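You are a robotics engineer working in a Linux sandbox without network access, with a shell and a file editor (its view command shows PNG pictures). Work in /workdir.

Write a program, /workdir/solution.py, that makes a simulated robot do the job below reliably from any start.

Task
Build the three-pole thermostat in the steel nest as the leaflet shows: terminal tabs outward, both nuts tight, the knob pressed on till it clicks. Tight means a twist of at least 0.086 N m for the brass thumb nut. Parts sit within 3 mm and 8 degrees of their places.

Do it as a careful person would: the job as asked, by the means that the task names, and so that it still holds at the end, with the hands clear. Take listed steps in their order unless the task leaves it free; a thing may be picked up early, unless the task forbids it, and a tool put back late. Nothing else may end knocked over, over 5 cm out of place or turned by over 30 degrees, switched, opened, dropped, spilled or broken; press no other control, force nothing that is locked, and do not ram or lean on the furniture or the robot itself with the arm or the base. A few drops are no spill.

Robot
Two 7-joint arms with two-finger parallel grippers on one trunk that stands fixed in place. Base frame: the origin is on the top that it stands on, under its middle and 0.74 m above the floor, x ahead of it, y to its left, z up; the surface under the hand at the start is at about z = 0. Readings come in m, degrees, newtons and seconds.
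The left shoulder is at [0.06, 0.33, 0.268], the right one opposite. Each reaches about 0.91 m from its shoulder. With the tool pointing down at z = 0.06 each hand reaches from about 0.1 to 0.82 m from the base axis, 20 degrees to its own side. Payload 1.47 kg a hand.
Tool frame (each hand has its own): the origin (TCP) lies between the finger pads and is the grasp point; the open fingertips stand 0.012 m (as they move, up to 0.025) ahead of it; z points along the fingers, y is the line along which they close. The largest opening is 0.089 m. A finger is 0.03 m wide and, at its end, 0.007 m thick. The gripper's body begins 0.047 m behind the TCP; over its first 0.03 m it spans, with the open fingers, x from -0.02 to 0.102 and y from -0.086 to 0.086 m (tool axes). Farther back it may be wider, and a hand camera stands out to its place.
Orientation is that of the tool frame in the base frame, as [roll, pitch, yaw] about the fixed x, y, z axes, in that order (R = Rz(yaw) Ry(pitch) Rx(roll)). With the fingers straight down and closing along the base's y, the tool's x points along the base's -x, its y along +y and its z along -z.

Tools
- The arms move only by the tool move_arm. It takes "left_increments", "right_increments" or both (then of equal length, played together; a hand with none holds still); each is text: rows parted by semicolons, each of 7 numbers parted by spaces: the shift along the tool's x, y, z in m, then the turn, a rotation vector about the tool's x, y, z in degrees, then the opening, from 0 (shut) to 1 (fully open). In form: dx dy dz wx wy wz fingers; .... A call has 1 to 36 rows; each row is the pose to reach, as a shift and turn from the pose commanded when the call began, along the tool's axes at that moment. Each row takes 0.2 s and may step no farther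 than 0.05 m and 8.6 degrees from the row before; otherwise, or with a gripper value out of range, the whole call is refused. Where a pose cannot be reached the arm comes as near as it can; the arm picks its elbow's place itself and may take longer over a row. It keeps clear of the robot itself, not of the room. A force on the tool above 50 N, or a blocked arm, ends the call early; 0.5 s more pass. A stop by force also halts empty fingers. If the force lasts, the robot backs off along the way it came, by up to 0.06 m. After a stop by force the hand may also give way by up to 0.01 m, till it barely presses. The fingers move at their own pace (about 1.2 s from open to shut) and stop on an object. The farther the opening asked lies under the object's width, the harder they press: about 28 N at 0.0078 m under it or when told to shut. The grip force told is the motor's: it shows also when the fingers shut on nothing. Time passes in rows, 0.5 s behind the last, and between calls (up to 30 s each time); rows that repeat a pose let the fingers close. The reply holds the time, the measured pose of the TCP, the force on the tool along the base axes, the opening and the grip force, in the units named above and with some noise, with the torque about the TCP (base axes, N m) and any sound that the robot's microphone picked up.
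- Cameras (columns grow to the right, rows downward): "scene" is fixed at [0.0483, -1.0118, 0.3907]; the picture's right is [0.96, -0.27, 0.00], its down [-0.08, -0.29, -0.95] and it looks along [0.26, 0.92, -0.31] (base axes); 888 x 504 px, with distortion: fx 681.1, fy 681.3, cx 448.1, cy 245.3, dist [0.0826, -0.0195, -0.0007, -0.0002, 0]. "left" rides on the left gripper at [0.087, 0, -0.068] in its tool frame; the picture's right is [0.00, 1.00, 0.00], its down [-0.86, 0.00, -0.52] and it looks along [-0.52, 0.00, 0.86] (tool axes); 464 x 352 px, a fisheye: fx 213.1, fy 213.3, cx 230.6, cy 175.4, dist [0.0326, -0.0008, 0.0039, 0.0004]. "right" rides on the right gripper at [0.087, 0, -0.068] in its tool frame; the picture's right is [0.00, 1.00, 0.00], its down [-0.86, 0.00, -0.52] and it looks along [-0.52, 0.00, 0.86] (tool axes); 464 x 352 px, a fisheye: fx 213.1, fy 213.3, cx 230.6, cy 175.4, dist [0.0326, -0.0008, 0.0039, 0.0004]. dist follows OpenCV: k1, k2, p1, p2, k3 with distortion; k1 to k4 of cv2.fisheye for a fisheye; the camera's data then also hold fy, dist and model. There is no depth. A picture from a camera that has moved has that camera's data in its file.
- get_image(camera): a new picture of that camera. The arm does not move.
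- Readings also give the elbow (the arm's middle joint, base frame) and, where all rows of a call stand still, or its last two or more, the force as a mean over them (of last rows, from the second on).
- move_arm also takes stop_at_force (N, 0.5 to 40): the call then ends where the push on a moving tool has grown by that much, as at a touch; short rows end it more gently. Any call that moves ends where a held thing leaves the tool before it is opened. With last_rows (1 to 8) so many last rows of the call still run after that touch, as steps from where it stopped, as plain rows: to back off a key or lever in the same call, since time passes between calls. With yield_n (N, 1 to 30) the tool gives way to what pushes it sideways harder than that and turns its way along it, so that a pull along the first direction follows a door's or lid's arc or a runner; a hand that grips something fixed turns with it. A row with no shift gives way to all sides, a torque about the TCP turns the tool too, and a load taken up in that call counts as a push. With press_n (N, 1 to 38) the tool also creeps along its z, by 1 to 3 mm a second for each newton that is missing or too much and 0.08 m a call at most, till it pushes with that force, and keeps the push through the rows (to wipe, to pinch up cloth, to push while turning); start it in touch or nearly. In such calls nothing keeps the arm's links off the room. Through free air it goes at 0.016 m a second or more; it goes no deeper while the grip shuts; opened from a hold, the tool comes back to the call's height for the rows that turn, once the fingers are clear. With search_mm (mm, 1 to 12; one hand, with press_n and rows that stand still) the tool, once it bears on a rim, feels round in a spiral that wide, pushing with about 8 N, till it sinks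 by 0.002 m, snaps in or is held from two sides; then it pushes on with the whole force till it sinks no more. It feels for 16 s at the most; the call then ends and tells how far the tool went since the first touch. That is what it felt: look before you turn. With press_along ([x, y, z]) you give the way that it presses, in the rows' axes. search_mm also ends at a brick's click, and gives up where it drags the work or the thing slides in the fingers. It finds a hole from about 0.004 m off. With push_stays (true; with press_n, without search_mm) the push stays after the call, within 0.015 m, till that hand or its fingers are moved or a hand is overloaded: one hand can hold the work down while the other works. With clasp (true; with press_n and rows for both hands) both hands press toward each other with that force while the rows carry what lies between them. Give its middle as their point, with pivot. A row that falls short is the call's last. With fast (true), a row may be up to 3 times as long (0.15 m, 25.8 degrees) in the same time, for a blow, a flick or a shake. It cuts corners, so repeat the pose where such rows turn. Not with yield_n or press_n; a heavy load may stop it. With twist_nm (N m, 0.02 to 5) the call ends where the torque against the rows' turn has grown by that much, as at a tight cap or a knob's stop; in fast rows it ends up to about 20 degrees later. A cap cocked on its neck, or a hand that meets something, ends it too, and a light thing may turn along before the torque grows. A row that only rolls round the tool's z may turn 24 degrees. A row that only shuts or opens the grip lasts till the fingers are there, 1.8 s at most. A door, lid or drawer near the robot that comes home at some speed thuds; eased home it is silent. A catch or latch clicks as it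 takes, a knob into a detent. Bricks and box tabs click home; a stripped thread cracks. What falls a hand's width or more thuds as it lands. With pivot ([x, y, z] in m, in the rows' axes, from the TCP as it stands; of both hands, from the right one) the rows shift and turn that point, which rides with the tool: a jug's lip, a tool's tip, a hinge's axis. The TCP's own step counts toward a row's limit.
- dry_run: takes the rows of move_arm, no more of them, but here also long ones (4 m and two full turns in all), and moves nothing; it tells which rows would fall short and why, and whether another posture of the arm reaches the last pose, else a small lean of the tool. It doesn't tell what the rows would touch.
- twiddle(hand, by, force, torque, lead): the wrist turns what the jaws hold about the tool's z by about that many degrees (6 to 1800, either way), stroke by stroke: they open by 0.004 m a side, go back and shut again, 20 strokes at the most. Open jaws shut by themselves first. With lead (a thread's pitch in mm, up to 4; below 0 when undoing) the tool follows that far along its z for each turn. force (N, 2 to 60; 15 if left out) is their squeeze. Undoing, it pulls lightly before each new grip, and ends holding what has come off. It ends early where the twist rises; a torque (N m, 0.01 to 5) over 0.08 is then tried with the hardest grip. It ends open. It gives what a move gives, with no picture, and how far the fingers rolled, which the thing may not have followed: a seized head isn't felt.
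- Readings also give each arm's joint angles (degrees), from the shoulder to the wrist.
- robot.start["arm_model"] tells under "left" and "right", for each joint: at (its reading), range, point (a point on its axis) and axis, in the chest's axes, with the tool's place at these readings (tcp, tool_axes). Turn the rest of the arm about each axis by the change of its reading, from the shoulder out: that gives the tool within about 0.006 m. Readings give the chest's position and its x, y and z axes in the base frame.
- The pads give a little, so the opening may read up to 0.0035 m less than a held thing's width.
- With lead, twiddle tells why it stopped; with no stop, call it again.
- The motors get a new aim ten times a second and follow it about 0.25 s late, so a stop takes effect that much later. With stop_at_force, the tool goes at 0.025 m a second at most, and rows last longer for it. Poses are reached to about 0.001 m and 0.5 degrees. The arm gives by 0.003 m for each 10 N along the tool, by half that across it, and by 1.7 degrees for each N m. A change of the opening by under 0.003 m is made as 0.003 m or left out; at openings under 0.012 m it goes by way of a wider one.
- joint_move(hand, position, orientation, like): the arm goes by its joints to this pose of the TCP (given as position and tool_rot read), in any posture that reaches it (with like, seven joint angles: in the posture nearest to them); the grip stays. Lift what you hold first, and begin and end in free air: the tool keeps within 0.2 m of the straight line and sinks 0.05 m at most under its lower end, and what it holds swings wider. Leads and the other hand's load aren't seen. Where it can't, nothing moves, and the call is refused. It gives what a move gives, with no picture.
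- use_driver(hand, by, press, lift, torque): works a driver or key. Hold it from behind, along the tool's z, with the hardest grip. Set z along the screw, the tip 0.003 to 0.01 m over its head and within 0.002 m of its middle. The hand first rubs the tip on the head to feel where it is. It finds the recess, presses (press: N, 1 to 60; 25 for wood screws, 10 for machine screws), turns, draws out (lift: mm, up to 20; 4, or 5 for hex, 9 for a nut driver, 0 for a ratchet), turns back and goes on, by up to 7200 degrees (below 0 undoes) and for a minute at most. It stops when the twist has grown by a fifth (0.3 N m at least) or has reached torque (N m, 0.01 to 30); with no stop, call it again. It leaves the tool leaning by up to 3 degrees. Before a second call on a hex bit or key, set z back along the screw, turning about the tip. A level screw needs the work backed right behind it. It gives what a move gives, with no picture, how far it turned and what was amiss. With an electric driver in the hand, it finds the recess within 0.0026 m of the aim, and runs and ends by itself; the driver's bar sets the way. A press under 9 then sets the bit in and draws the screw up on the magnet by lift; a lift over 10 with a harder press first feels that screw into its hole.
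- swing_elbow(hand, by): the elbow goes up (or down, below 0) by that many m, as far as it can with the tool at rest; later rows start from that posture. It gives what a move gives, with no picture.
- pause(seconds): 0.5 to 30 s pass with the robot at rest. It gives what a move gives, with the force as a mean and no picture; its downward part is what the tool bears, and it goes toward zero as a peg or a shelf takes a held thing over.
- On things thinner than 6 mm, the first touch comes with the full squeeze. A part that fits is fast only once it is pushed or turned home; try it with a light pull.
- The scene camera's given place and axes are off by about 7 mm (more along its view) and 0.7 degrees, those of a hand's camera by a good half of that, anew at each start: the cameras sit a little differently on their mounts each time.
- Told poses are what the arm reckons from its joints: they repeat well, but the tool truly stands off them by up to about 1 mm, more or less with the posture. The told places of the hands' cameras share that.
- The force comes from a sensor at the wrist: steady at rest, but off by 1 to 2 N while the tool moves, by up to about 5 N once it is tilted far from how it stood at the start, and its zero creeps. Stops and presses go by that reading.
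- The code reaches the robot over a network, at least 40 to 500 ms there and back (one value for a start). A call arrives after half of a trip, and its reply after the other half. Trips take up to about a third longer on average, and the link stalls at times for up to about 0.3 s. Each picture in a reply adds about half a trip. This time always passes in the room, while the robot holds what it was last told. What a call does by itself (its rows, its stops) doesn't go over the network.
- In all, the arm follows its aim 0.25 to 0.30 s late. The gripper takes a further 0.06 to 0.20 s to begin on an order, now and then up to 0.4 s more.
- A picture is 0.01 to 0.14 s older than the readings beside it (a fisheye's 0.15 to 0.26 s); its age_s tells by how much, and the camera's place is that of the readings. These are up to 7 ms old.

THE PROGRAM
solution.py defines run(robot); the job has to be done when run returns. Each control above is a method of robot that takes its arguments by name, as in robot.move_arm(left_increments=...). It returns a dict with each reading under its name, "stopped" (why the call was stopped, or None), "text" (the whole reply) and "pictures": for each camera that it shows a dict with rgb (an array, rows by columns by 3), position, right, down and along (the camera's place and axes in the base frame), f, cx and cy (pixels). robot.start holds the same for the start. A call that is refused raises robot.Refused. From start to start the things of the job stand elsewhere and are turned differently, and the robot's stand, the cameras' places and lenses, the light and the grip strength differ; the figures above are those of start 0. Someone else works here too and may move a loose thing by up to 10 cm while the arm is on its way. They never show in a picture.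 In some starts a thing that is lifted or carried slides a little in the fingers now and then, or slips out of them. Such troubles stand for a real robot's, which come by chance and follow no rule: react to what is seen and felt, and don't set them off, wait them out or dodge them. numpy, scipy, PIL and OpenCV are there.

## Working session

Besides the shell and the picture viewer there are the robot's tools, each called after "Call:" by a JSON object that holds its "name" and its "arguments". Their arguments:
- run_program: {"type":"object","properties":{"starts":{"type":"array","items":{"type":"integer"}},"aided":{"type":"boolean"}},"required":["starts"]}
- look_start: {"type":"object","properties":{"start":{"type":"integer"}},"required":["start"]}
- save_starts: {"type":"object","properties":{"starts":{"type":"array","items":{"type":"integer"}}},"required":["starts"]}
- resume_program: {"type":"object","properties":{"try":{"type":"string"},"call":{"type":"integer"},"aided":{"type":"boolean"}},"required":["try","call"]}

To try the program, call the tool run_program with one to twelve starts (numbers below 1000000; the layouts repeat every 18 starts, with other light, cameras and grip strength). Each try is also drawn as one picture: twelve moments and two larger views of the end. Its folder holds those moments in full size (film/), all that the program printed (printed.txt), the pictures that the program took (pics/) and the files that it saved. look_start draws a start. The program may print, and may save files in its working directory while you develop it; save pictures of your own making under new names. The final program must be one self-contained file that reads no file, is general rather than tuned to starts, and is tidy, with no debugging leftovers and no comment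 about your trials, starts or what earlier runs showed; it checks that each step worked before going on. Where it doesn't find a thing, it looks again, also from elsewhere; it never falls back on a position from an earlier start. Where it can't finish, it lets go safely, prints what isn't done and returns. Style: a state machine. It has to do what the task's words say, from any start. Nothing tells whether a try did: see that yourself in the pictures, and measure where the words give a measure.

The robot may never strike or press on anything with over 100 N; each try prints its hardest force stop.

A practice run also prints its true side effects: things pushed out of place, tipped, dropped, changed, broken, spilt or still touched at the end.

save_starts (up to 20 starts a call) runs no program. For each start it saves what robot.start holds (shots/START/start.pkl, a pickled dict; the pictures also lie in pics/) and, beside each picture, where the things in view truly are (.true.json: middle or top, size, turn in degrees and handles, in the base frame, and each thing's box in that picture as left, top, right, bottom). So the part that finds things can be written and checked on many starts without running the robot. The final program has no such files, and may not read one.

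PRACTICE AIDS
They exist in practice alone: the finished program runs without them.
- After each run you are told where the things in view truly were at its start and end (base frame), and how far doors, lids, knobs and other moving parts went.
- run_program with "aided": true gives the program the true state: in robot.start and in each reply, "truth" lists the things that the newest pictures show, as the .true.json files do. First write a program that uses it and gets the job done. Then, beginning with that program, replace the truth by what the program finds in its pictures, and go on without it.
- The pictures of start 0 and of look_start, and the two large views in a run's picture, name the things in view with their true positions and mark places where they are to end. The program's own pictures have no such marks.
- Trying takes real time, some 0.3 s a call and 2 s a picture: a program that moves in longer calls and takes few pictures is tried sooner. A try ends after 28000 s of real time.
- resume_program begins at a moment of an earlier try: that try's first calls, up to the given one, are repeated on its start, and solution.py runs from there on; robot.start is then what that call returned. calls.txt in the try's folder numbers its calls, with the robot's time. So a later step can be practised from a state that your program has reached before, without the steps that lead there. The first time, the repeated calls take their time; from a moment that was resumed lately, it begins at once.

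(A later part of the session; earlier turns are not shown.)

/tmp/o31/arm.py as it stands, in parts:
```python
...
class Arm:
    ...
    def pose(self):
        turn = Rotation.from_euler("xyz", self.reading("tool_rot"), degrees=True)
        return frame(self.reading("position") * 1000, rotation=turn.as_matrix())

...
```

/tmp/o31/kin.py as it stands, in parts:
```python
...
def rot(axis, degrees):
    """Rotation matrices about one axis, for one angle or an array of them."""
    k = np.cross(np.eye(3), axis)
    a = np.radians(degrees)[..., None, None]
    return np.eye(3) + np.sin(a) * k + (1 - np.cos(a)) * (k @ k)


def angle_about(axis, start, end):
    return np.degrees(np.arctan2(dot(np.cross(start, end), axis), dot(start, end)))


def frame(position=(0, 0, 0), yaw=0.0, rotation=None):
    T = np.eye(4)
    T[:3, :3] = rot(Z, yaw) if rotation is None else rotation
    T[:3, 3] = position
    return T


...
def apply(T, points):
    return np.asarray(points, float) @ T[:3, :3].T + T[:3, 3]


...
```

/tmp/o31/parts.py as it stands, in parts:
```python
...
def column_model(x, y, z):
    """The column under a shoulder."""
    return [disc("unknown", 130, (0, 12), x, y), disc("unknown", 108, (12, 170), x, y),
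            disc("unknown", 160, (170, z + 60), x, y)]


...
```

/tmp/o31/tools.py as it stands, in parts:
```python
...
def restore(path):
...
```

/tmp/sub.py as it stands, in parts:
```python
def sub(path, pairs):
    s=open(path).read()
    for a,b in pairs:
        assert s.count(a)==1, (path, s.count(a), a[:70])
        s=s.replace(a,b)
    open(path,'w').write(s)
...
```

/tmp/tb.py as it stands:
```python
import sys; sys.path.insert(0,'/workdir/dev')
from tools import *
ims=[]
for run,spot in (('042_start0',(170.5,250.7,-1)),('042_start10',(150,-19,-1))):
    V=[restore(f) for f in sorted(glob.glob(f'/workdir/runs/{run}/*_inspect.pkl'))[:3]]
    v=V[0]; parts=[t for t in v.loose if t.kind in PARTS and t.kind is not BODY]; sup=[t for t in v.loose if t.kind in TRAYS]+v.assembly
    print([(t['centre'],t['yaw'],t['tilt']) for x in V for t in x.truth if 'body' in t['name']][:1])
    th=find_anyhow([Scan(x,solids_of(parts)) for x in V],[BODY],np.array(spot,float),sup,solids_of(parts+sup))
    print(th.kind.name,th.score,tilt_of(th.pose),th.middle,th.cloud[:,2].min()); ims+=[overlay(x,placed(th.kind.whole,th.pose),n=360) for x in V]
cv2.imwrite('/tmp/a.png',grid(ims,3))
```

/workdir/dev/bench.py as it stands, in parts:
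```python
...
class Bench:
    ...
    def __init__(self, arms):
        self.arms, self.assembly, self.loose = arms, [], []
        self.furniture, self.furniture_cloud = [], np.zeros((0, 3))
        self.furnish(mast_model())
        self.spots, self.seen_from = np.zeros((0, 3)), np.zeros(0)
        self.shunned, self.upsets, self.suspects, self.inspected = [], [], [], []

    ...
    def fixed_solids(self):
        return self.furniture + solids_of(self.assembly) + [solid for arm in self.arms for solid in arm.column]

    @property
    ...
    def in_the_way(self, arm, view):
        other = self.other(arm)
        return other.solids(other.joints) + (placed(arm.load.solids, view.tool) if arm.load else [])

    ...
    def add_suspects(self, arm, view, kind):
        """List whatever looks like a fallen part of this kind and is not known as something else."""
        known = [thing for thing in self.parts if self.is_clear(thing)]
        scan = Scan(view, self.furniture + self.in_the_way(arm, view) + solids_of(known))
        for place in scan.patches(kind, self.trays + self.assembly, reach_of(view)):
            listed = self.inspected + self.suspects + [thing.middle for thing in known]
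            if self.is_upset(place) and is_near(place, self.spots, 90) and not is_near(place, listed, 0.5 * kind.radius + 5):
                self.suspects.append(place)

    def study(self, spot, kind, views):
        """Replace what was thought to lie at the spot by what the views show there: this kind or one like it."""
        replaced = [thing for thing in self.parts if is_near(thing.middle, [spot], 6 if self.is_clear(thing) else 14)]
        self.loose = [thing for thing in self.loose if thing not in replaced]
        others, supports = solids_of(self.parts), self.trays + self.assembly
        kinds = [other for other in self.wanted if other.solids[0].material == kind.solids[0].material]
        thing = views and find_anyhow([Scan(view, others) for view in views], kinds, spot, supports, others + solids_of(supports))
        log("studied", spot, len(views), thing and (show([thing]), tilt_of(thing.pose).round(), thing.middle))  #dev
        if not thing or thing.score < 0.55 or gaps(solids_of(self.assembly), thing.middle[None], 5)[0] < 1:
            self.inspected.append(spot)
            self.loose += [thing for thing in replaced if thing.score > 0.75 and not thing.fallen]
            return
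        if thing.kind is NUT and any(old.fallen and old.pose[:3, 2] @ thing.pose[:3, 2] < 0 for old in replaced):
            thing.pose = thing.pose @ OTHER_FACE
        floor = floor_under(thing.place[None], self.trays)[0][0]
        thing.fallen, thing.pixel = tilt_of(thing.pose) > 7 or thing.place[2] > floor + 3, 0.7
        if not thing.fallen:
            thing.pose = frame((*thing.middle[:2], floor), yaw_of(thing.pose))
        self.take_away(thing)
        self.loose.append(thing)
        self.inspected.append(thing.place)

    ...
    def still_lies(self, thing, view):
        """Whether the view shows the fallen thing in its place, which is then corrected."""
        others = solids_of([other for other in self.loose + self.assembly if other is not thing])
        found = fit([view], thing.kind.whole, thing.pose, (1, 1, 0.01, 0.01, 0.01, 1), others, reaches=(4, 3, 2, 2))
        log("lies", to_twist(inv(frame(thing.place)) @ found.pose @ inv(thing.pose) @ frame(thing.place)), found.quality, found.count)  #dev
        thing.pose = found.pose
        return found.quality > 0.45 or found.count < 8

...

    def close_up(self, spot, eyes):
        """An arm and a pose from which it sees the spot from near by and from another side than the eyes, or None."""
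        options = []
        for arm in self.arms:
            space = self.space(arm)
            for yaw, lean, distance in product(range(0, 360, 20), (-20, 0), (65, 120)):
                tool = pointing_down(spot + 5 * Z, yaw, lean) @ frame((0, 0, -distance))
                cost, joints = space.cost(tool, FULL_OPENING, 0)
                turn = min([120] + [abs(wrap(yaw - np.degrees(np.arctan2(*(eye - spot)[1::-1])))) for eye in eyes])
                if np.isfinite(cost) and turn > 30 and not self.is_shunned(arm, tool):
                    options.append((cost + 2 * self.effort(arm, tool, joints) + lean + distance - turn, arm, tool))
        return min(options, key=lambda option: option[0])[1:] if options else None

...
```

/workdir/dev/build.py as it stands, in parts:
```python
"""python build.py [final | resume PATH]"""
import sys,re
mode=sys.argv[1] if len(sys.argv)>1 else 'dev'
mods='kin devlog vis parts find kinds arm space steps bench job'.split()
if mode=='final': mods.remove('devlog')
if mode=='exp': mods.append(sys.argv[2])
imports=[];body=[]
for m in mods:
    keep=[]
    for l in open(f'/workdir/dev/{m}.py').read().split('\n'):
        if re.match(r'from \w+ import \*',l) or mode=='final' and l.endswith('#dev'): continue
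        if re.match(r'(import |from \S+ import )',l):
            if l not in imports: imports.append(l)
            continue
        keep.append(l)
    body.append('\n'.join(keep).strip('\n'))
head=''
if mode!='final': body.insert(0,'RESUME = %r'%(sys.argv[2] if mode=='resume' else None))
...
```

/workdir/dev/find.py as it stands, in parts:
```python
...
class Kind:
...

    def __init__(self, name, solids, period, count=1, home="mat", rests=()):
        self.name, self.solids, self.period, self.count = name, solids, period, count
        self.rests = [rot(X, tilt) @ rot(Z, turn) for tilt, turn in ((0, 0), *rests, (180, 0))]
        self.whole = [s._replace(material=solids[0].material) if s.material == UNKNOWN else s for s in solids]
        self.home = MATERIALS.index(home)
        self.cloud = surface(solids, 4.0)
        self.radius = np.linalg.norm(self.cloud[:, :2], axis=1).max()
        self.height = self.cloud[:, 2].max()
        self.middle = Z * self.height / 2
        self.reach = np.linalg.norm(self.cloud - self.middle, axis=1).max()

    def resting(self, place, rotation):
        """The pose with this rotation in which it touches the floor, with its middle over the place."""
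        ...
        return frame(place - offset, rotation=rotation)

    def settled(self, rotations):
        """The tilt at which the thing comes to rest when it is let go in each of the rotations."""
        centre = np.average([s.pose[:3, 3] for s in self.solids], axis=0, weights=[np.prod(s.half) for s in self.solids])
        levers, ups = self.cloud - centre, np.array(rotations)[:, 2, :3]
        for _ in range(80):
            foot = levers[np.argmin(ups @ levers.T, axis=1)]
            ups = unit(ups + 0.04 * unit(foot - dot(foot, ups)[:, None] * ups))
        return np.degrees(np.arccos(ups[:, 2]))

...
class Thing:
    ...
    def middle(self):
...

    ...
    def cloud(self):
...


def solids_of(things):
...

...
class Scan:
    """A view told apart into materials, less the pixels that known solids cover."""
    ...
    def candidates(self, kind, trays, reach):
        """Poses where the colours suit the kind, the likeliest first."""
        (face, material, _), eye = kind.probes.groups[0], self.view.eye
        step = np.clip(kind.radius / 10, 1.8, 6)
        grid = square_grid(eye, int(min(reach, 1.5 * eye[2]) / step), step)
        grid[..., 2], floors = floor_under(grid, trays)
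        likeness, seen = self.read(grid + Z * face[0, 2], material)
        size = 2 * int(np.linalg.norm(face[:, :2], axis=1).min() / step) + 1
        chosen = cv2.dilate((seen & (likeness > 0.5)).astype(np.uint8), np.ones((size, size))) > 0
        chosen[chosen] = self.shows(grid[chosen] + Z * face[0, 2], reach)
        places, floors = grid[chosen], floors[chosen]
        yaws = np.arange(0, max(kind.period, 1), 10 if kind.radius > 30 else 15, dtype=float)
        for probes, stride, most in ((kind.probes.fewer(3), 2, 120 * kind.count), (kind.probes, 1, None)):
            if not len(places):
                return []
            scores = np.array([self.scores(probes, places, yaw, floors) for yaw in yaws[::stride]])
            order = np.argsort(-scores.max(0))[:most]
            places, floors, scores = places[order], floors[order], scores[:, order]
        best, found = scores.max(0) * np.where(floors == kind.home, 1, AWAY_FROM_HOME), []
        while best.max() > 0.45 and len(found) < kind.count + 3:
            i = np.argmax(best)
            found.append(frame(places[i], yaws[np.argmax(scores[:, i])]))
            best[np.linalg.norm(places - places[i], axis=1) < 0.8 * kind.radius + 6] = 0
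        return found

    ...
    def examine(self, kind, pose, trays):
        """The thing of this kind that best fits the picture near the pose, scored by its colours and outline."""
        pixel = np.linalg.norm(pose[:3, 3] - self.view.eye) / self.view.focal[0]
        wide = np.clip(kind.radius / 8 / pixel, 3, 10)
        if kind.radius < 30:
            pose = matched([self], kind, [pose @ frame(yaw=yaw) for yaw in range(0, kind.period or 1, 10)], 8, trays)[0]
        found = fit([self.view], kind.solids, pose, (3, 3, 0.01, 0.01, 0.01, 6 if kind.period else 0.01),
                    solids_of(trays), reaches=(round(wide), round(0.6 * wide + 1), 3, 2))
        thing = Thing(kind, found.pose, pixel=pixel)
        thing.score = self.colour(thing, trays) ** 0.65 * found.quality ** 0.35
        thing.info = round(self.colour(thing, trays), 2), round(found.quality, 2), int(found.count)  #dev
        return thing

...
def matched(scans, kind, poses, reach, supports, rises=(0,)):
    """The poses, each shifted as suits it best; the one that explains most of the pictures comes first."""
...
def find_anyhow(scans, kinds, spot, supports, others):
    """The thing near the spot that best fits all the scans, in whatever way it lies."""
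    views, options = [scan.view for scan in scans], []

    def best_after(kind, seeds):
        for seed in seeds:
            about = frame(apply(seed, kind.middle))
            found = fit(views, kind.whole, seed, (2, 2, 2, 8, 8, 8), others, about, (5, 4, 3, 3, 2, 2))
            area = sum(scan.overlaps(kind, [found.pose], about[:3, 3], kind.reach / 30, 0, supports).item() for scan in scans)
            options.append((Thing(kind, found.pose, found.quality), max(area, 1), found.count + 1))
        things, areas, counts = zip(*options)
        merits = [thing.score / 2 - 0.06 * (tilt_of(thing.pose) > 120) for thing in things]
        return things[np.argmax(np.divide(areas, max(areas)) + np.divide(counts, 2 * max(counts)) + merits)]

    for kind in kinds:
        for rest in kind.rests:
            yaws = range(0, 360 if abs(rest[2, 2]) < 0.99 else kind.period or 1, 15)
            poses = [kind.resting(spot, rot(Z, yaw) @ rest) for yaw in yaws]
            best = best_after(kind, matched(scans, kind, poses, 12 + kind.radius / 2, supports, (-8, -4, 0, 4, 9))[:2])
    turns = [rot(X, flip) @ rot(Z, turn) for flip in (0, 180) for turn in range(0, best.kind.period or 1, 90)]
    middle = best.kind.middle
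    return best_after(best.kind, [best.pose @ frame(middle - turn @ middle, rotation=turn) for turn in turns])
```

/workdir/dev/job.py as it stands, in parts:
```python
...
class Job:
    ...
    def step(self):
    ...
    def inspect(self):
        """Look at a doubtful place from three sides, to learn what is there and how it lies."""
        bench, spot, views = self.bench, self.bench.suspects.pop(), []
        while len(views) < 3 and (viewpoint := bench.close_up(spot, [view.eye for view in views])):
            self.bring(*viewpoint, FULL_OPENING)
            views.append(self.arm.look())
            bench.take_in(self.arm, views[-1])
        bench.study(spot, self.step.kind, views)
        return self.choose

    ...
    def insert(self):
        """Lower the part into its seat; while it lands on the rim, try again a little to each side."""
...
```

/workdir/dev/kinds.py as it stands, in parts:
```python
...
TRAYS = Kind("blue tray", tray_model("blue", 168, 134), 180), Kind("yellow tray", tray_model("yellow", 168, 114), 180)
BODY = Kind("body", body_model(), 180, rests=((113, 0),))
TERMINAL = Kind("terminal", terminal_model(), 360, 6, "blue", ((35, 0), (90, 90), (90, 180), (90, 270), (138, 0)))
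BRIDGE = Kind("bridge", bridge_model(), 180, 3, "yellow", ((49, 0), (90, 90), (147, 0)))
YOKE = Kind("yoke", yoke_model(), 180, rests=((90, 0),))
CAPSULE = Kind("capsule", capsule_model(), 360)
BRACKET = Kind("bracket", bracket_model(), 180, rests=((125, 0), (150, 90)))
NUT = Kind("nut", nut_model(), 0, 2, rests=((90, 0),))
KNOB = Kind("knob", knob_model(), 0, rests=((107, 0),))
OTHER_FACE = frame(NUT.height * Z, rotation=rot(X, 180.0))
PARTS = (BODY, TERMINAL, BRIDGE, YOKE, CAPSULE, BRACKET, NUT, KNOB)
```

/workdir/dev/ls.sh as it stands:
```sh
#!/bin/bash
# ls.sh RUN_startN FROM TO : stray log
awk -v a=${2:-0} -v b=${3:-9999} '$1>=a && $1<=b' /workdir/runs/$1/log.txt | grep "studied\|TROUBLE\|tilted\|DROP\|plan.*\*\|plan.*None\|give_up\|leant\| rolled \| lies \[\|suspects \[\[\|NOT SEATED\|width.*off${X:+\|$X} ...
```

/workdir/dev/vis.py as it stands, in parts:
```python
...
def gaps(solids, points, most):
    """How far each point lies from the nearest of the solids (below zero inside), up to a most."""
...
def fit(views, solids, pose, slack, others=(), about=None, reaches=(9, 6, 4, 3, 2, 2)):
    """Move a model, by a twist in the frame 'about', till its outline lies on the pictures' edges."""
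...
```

View /tmp/a.png

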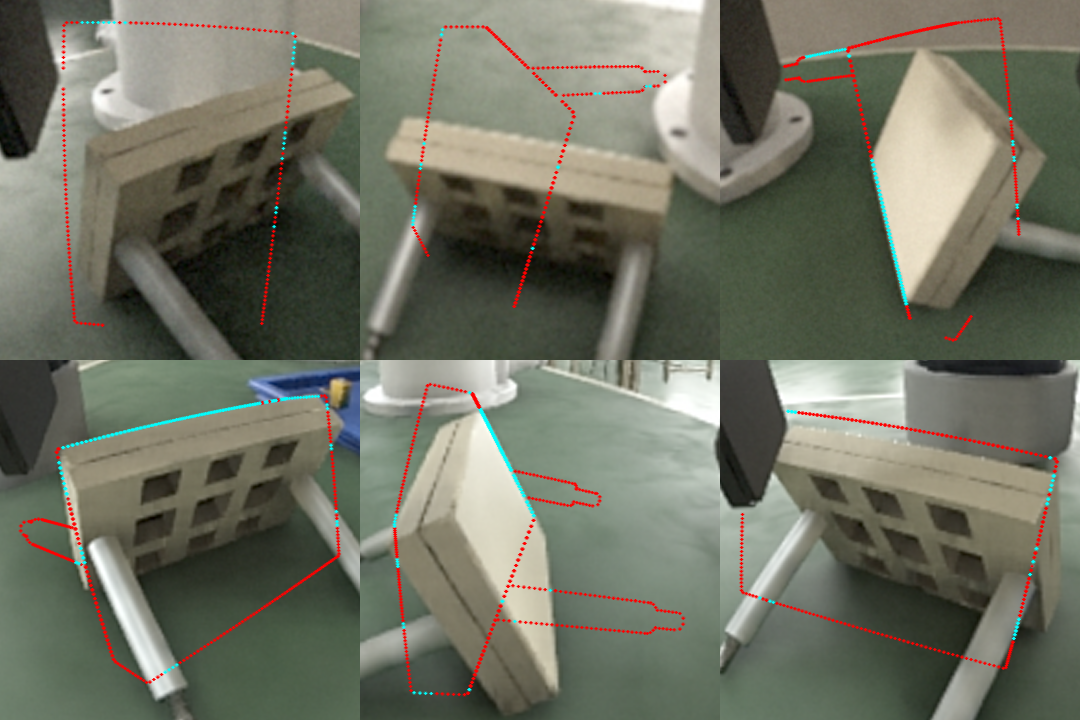

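```bash
cd /workdir/dev; PYTHONPATH=/tmp python - <<'E'
from sub import *
sub('find.py',[('''        self.middle = Z * self.height / 2
''','''        self.middle = np.average([s.pose[:3, 3] for s in solids], axis=0, weights=[np.prod(s.half) for s in solids])
'''),
('''        centre = np.average([s.pose[:3, 3] for s in self.solids], axis=0, weights=[np.prod(s.half) for s in self.solids])
        levers, ups = self.cloud - centre,''','''        levers, ups = self.cloud - self.middle,''')])
E
python -c "
from tools import *
print([(k.name,k.middle.round(1),round(k.height/2,1)) for k in PARTS])"; OMP_NUM_THREADS=1 python /tmp/tb.py; grep -n "middle" job.py bench.py steps.py find.py | grep -v "#dev" | cut -c1-170
```

```text
[('body', array([ 0. ,  0. , 10.7]), np.float64(36.0)), ('terminal', array([ 0. , -0.3,  9. ]), np.float64(9.1)), ('bridge', array([ 0. ,  0. , 15.7]), np.float64(15.4)), ('yoke', array([0. , 0. , 4.4]), np.float64(4.4)), ('capsule', array([0. , 1.6, 7.5]), np.float64(8.2)), ('bracket', array([0. , 0. , 7.7]), np.float64(15.8)), ('nut', array([0. , 0. , 4.9]), np.float64(4.9)), ('knob', array([0. , 0. , 8.5]), np.float64(9.5))]
[([0.197, 0.248, 0.016], 92.0, 114)]
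body 0.6059063136456212 114.22008946473083 [174.21 246.86  25.96] -1.7509525669968014
[([0.171, -0.038, 0.016], -120.0, 114)]
body 0.19705197827773469 176.11613545794745 [127.88 -16.75  69.13] 7.090693150117076
job.py:142:        self.bench.suspects.append(np.array([*thing.middle[:2], max(0, thing.cloud[:, 2].min())]))
bench.py:209:            listed = self.inspected + self.suspects + [thing.middle for thing in known]
bench.py:215:        replaced = [thing for thing in self.parts if is_near(thing.middle, [spot], 6 if self.is_clear(thing) else 14)]
bench.py:221:        if not thing or thing.score < 0.55 or gaps(solids_of(self.assembly), thing.middle[None], 5)[0] < 1:
bench.py:230:            thing.pose = frame((*thing.middle[:2], floor), yaw_of(thing.pose))
find.py:76:        self.middle = np.average([s.pose[:3, 3] for s in solids], axis=0, weights=[np.prod(s.half) for s in solids])
find.py:77:        self.reach = np.linalg.norm(self.cloud - self.middle, axis=1).max()
find.py:80:        """The pose with this rotation in which it touches the floor, with its middle over the place."""
find.py:81:        offset = rotation @ self.middle * (1, 1, 0) + Z * np.min(self.cloud @ rotation[2])
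find.py:86:        levers, ups = self.cloud - self.middle, np.array(rotations)[:, 2, :3]
find.py:112:    def middle(self):
find.py:113:        return apply(self.pose, self.kind.middle)
find.py:275:    centre, view = apply(poses[0], kind.middle), scans[0].view
find.py:295:            about = frame(apply(seed, kind.middle))
find.py:309:    middle = best.kind.middle
find.py:310:    return best_after(best.kind, [best.pose @ frame(middle - turn @ middle, rotation=turn) for turn in turns])
```

View /tmp/a.png

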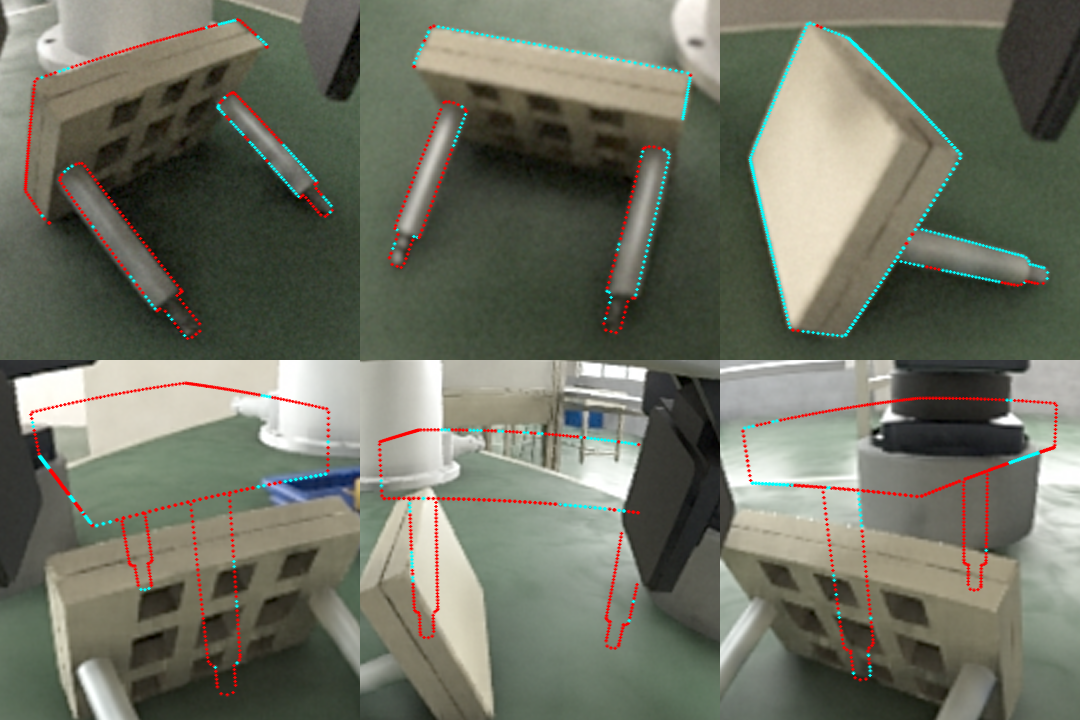

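```bash
cd /workdir/dev; PYTHONPATH=/tmp python - <<'E'
from sub import *
sub('find.py',[('''        self.middle = np.average([s.pose[:3, 3] for s in solids], axis=0, weights=[np.prod(s.half) for s in solids])
''','''        self.middle = Z * np.average([s.pose[2, 3] for s in solids], weights=[np.prod(s.half) for s in solids])
'''),('((0, 0), *rests, (180, 0))','((0, 0), *rests)'),('home="mat", rests=()):','home="mat", rests=((180, 0),)):')])
sub('kinds.py',[('(138, 0)))','(138, 0), (180, 0)))'),('(147, 0)))','(147, 0), (180, 0)))'),
('2, rests=((90, 0),))','2, rests=((90, 0), (180, 0)))'),('rests=((107, 0),))','rests=((107, 0), (180, 0)))'),
('180, rests=((90, 0),))','180, rests=((90, 0), (180, 0)))')])
sub('bench.py',[('''        thing = views and find_anyhow([Scan(view, others) for view in views], kinds, spot, supports, others + solids_of(supports))
''','''        scans = [Scan(view, others + self.furniture + self.columns) for view in views]
        thing = scans and find_anyhow(scans, kinds, spot, supports, others + solids_of(supports))
'''),
('''        return self.furniture + solids_of(self.assembly) + [solid for arm in self.arms for solid in arm.column]
''','''        return self.furniture + self.columns + solids_of(self.assembly)
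'''),
('''        self.furniture, self.furniture_cloud = [], np.zeros((0, 3))
''','''        self.columns = [solid for arm in arms for solid in arm.column]
        self.furniture, self.furniture_cloud = [], np.zeros((0, 3))
'''),
('Scan(view, self.furniture + self.in_the_way(arm, view) + solids_of(known))','Scan(view, self.furniture + arm.column + self.in_the_way(arm, view) + solids_of(known))')])
E
sed -i 's/Scan(x,solids_of(parts))/Scan(x,solids_of(parts)+x.furniture+column_model(60,330,268)+column_model(60,-330,268))/' /tmp/tb.py; OMP_NUM_THREADS=1 python /tmp/tb.py; cat kinds.py | sed -n 3,12p
```

```text
[([0.197, 0.248, 0.016], 92.0, 114)]
body 0.6069246435845214 114.22820148694562 [174.21 246.87  25.96] -1.7607094553373734
[([0.171, -0.038, 0.016], -120.0, 114)]
body 0.15490943755958056 69.7862409465028 [167.82 -40.33  33.47] 3.7234878302754453
NEST = Kind("nest", nest_model(), 180)
TRAYS = Kind("blue tray", tray_model("blue", 168, 134), 180), Kind("yellow tray", tray_model("yellow", 168, 114), 180)
BODY = Kind("body", body_model(), 180, rests=((113, 0),))
TERMINAL = Kind("terminal", terminal_model(), 360, 6, "blue", ((35, 0), (90, 90), (90, 180), (90, 270), (138, 0), (180, 0)))
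BRIDGE = Kind("bridge", bridge_model(), 180, 3, "yellow", ((49, 0), (90, 90), (147, 0), (180, 0)))
YOKE = Kind("yoke", yoke_model(), 180, rests=((90, 0), (180, 0)))
CAPSULE = Kind("capsule", capsule_model(), 360)
BRACKET = Kind("bracket", bracket_model(), 180, rests=((125, 0), (150, 90)))
NUT = Kind("nut", nut_model(), 0, 2, rests=((90, 0), (180, 0)))
KNOB = Kind("knob", knob_model(), 0, rests=((107, 0), (180, 0)))
```

View /tmp/a.png

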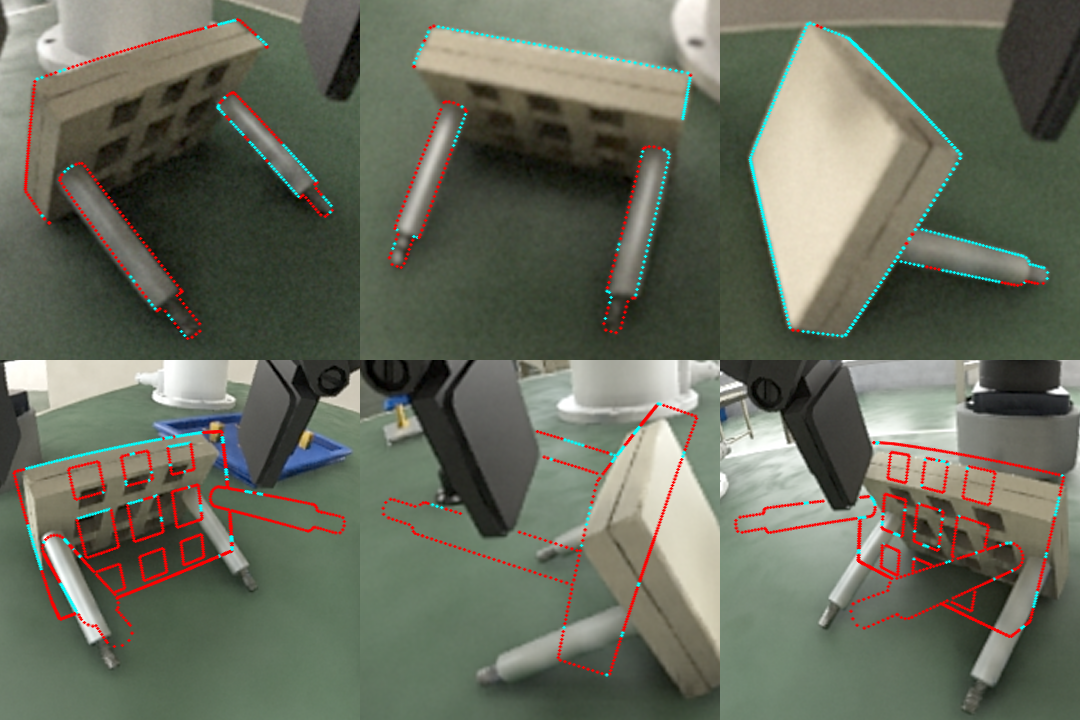

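```bash
cd /workdir/dev; cat > /tmp/tb3.py <<'E'
import sys; sys.path.insert(0,'/workdir/dev')
from tools import *
for run,spot in (('042_start0',(170.5,250.7,-1)),('042_start10',(150,-19,-1))):
    V=[restore(f) for f in sorted(glob.glob(f'/workdir/runs/{run}/*_inspect.pkl'))[:3]]
    v=V[0]; parts=[t for t in v.loose if t.kind in PARTS and t.kind is not BODY]; sup=[t for t in v.loose if t.kind in TRAYS]+v.assembly
    S=[Scan(x,solids_of(parts)+x.furniture+column_model(60,330,268)+column_model(60,-330,268)) for x in V]; kind=BODY
    poses=[kind.resting(np.array(spot,float),rot(Z,y)@kind.rests[1]) for y in range(0,360,15)]
    for P in matched(S,kind,poses,12+kind.radius/2,sup,(-8,-4,0,4,9))[:4]:
        out=[]
        for reaches in ((5,4,3,3,2,2),(12,9,7,5,4,3,2,2)):
            f=fit(V,kind.whole,P,(2,2,2,8,8,8),solids_of(parts+sup),frame(apply(P,kind.middle)),reaches); out+=[round(f.quality,2),apply(f.pose,kind.middle).round()]
        print(angle_about(Z,X,P[:3,0]).round(),apply(P,kind.middle).round(),*out)
    print()
E
OMP_NUM_THREADS=1 python /tmp/tb3.py
```

```text
90.0 [174. 247.  26.] 0.61 [174. 247.  26.] 0.61 [174. 247.  26.]
-120.0 [175. 229.  35.] 0.13 [175. 231.  35.] 0.18 [173. 232.  33.]
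-105.0 [202. 223.  18.] 0.09 [204. 224.  17.] 0.14 [202. 226.  16.]
-90.0 [202. 223.  18.] 0.14 [202. 224.  16.] 0.19 [196. 223.  12.]

-105.0 [170. -39.  35.] 0.28 [169. -38.  33.] 0.29 [165. -38.  32.]
-120.0 [171. -44.  35.] 0.2 [169. -41.  34.] 0.2 [172. -39.  34.]
-90.0 [165. -32.  30.] 0.14 [164. -32.  29.] 0.19 [163. -34.  28.]
60.0 [157. -30.  26.] 0.58 [159. -32.  26.] 0.58 [159. -32.  26.]
```

```bash
cd /workdir/dev; PYTHONPATH=/tmp python - <<'E'
from sub import *
sub('find.py',[('''        self.height = self.cloud[:, 2].max()
''','''        self.height, self.small = self.cloud[:, 2].max(), self.radius < 30
'''),
('''            best = best_after(kind, matched(scans, kind, poses, 12 + kind.radius / 2, supports, (-8, -4, 0, 4, 9))[:2])
''','''            seeds = matched(scans, kind, poses, 12 + kind.radius / 2, supports, (-8, -4, 0, 4, 9))
            best = best_after(kind, seeds[:2 if kind.small else 6])
'''),('        if kind.radius < 30:\n','        if kind.small:\n'),('10 if kind.radius > 30 else 15','15 if kind.small else 10')])
sub('bench.py',[('''        if not thing or thing.score < 0.55 or gaps(''','''        if not thing or thing.score < 0.45 + 0.1 * thing.kind.small or gaps('''),
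('return found.quality > 0.45 or found.count < 8','return found.quality > 0.35 + 0.1 * thing.kind.small or found.count < 8'),
('def close_up(self, spot, eyes):','def close_up(self, spot, nearest, eyes):'),('(-20, 0), (65, 120)):','(-20, 0), (nearest, nearest + 55)):')])
sub('job.py',[('''        while len(views) < 3 and (viewpoint := bench.close_up(spot, [view.eye for view in views])):
''','''        nearest = max(65, 1.6 * self.step.kind.reach)
        while len(views) < 3 and (viewpoint := bench.close_up(spot, nearest, [view.eye for view in views])):
''')])
E
OMP_NUM_THREADS=1 python /tmp/tb.py; python -c "
from tools import *
print([(k.name,round(k.radius),round(1.6*k.reach)) for k in PARTS])"; python build.py exp xtop
```

```text
[([0.197, 0.248, 0.016], 92.0, 114)]
body 0.6069246435845214 114.22820148694562 [174.21 246.87  25.96] -1.7607094553373734
[([0.171, -0.038, 0.016], -120.0, 114)]
body 0.5794642857142858 114.004736717996 [159.   -31.77  25.78] -1.6639568154156024
[('body', 49, 115), ('terminal', 15, 24), ('bridge', 23, 38), ('yoke', 45, 72), ('capsule', 59, 94), ('bracket', 47, 77), ('nut', 8, 15), ('knob', 20, 35)]
```

Call:
{"name": "run_program", "arguments": {"starts": [0,10,13], "aided": true}}

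```text
start 0: the program ran to its end; ended at 462 s after 167 calls; force stops 0; side effects: none; picture: runs/043_start0/film.png
truly, at the start (base frame, m): ceramic switch body middle [0.222, 0.233, 0.036], turned -124.0 degrees; brass terminal middle [0.195, 0.076, 0.013], turned -107.0 degrees; brass terminal middle [0.185, 0.032, 0.013], turned -102.0 degrees; brass terminal middle [0.176, -0.011, 0.013], turned -97.0 degrees; brass terminal middle [0.24, 0.065, 0.013], turned -107.0 degrees; brass terminal middle [0.23, 0.022, 0.013], turned -102.0 degrees; brass terminal middle [0.221, -0.021, 0.013], turned -97.0 degrees; contact bridge middle [0.404, 0.064, 0.02], turned -59.0 degrees; contact bridge middle [0.425, 0.025, 0.02], turned -63.0 degrees; contact bridge middle [0.445, -0.013, 0.02], turned -67.0 degrees; pusher yoke middle [0.222, -0.238, 0.005], turned 136.0 degrees; sensor capsule middle [0.492, -0.486, 0.008], turned -2.0 degrees; spindle bracket middle [0.331, -0.487, 0.016], turned -163.0 degrees; brass thumb nut middle [0.334, -0.254, 0.005], turned 84.0 degrees; brass thumb nut middle [0.395, -0.363, 0.005], turned 162.0 degrees; dial knob middle [0.413, -0.23, 0.01], turned 33.0 degrees
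truly, at the end (base frame, m): ceramic switch body middle [0.495, 0.21, 0.036], turned -58.0 degrees; brass terminal middle [0.195, 0.076, 0.013], turned -107.0 degrees; brass terminal middle [0.185, 0.032, 0.013], turned -102.0 degrees; brass terminal middle [0.176, -0.011, 0.013], turned -97.0 degrees; brass terminal middle [0.24, 0.065, 0.013], turned -107.0 degrees; brass terminal middle [0.23, 0.022, 0.013], turned -102.0 degrees; brass terminal middle [0.221, -0.021, 0.013], turned -97.0 degrees; contact bridge middle [0.404, 0.064, 0.02], turned -59.0 degrees; contact bridge middle [0.425, 0.025, 0.02], turned -63.0 degrees; contact bridge middle [0.445, -0.013, 0.02], turned -67.0 degrees; pusher yoke middle [0.222, -0.238, 0.005], turned 136.0 degrees; sensor capsule middle [0.492, -0.486, 0.008], turned -2.0 degrees; spindle bracket middle [0.331, -0.487, 0.016], turned -163.0 degrees; brass thumb nut middle [0.334, -0.254, 0.005], turned 84.0 degrees; brass thumb nut middle [0.395, -0.363, 0.005], turned 162.0 degrees; dial knob middle [0.413, -0.23, 0.01], turned 33.0 degrees
The thermostat is built.

start 10: the program ran to its end; ended at 466 s after 175 calls; force stops 0; side effects: none; picture: runs/043_start10/film.png
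truly, at the start (base frame, m): ceramic switch body middle [0.261, 0.398, 0.036], turned 5.0 degrees; brass terminal middle [0.187, 0.227, 0.013], turned -124.0 degrees; brass terminal middle [0.164, 0.189, 0.013], turned -119.0 degrees; brass terminal middle [0.142, 0.15, 0.013], turned -114.0 degrees; brass terminal middle [0.226, 0.204, 0.013], turned -124.0 degrees; brass terminal middle [0.204, 0.165, 0.013], turned -119.0 degrees; brass terminal middle [0.182, 0.127, 0.013], turned -114.0 degrees; contact bridge middle [0.406, 0.295, 0.02], turned -86.0 degrees; contact bridge middle [0.406, 0.251, 0.02], turned -90.0 degrees; contact bridge middle [0.407, 0.207, 0.02], turned -94.0 degrees; pusher yoke middle [0.411, 0.066, 0.005], turned 161.0 degrees; sensor capsule middle [0.346, -0.15, 0.008], turned -18.0 degrees; spindle bracket middle [0.267, -0.444, 0.016], turned 98.0 degrees; brass thumb nut middle [0.363, -0.259, 0.005], turned -142.0 degrees; brass thumb nut middle [0.447, -0.159, 0.005], turned -44.0 degrees; dial knob middle [0.214, -0.201, 0.01], turned 20.0 degrees
truly, at the end (base frame, m): ceramic switch body middle [0.175, -0.081, 0.036], turned 63.0 degrees; brass terminal middle [0.187, 0.227, 0.013], turned -124.0 degrees; brass terminal middle [0.164, 0.189, 0.013], turned -119.0 degrees; brass terminal middle [0.142, 0.15, 0.013], turned -114.0 degrees; brass terminal middle [0.226, 0.204, 0.013], turned -124.0 degrees; brass terminal middle [0.204, 0.165, 0.013], turned -119.0 degrees; brass terminal middle [0.182, 0.127, 0.013], turned -114.0 degrees; contact bridge middle [0.406, 0.295, 0.02], turned -86.0 degrees; contact bridge middle [0.406, 0.251, 0.02], turned -90.0 degrees; contact bridge middle [0.407, 0.207, 0.02], turned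 -94.0 degrees; pusher yoke middle [0.411, 0.066, 0.005], turned 161.0 degrees; sensor capsule middle [0.346, -0.15, 0.008], turned -18.0 degrees; spindle bracket middle [0.267, -0.444, 0.016], turned 98.0 degrees; brass thumb nut middle [0.363, -0.259, 0.005], turned -142.0 degrees; brass thumb nut middle [0.447, -0.159, 0.005], turned -44.0 degrees; dial knob middle [0.214, -0.201, 0.01], turned 20.0 degrees
The thermostat is built.

start 13: the program ran to its end; ended at 352 s after 153 calls; force stops 0; side effects: none; picture: runs/043_start13/film.png
truly, at the start (base frame, m): ceramic switch body middle [0.629, 0.371, 0.036], turned 1.0 degrees; brass terminal middle [0.283, 0.254, 0.013], turned -130.0 degrees; brass terminal middle [0.257, 0.218, 0.013], turned -125.0 degrees; brass terminal middle [0.23, 0.183, 0.013], turned -120.0 degrees; brass terminal middle [0.32, 0.227, 0.013], turned -130.0 degrees; brass terminal middle [0.294, 0.191, 0.013], turned -125.0 degrees; brass terminal middle [0.267, 0.155, 0.013], turned -120.0 degrees; contact bridge middle [0.484, 0.283, 0.02], turned -101.0 degrees; contact bridge middle [0.473, 0.24, 0.02], turned -105.0 degrees; contact bridge middle [0.462, 0.198, 0.02], turned -109.0 degrees; pusher yoke middle [0.473, -0.222, 0.005], turned -137.0 degrees; sensor capsule middle [0.218, -0.186, 0.008], turned -57.0 degrees; spindle bracket middle [0.576, -0.277, 0.016], turned -48.0 degrees; brass thumb nut middle [0.54, -0.056, 0.005], turned 145.0 degrees; brass thumb nut middle [0.502, -0.116, 0.005], turned -151.0 degrees; dial knob middle [0.406, -0.364, 0.01], turned 176.0 degrees
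truly, at the end (base frame, m): ceramic switch body middle [0.503, 0.446, 0.036], turned -27.0 degrees; brass terminal middle [0.283, 0.254, 0.013], turned -130.0 degrees; brass terminal middle [0.257, 0.218, 0.013], turned -125.0 degrees; brass terminal middle [0.23, 0.183, 0.013], turned -120.0 degrees; brass terminal middle [0.32, 0.227, 0.013], turned -130.0 degrees; brass terminal middle [0.294, 0.191, 0.013], turned -125.0 degrees; brass terminal middle [0.267, 0.155, 0.013], turned -120.0 degrees; contact bridge middle [0.484, 0.283, 0.02], turned -101.0 degrees; contact bridge middle [0.473, 0.24, 0.02], turned -105.0 degrees; contact bridge middle [0.462, 0.198, 0.02], turned -109.0 degrees; pusher yoke middle [0.473, -0.222, 0.005], turned -137.0 degrees; sensor capsule middle [0.218, -0.186, 0.008], turned -57.0 degrees; spindle bracket middle [0.576, -0.277, 0.016], turned -48.0 degrees; brass thumb nut middle [0.54, -0.056, 0.005], turned 145.0 degrees; brass thumb nut middle [0.502, -0.116, 0.005], turned -151.0 degrees; dial knob middle [0.406, -0.364, 0.01], turned 176.0 degrees
The thermostat is built.
```

```bash
cd /workdir/dev; for n in 0 10 13; do echo "--$n"; X="DONE\|SLANT" ./ls.sh 043_start$n | grep  "DONE\|DROP\|studied\|TROUB\|SLANT\|lies" | sed 's/{.*}//; s/None \[.*\]//; s/tool off.*//; s/, (\[.*//' | cut -c1-100; done; python build.py; mkdir -p ../old/v044; cp *.py ../old/v044/
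```

```text
--0
55 DONE switch body 
76 DROPPING body [251.98 209.44 33.6 ] 87.97
93 studied [212.47 200.87 -1. ] 3 ('body(196,184,151|0.84)', 114.0
97 lies [-0.42 -0.54 0. -0. 0. -0.2 ] 0.98 318
115 DONE switch body 
127 DROPPING body [492.19 208.34 33.6 ] 88.03
145 studied [443.42 229.83 -1. ] 3 ('body(432,215,120|0.84)', 113.0
147 lies [ 0.45 -0.3 0. 0. -0. 0.96] 0.65 198
164 DONE switch body 
--10
62 DONE switch body 
74 DROPPING body [168.73 -77.71 33.51] 87.97
92 studied [153.5 -19.68 -1. ] 3 ('body(145,-22,62|0.87)', 113.0
98 lies [-0.05 -0.34 -0. 0. 0. -0.21] 0.99 298
115 DONE switch body 
128 DROPPING body [168.94 -77.71 33.42] 87.94
146 studied [154.21 -18.74 -1. ] 3 ('body(146,-22,63|0.87)', 113.0
152 lies [ 0. 0.07 -0. 0. 0. -0.18] 0.99 294
169 DONE switch body 
--13
45 DONE switch body 
57 DROPPING body [622.33 366.62 33.39] 88.03
83 studied [654.74 336.3 -1. ] 3 ('body(661,319,175|0.84)', 114.0
86 lies [ 0.47 -0.99 0. 0. -0. 0.08] 1.00 292
101 DONE switch body 
113 DROPPING body [502.42 446.68 33.42] 87.97
132 studied [446.5 442.28 -1. ] 3 ('body(445,424,153|0.84)', 113.0
134 lies [ 0.29 1.23 0. 0. -0. -0.47] 0.71 208
150 DONE switch body 
```

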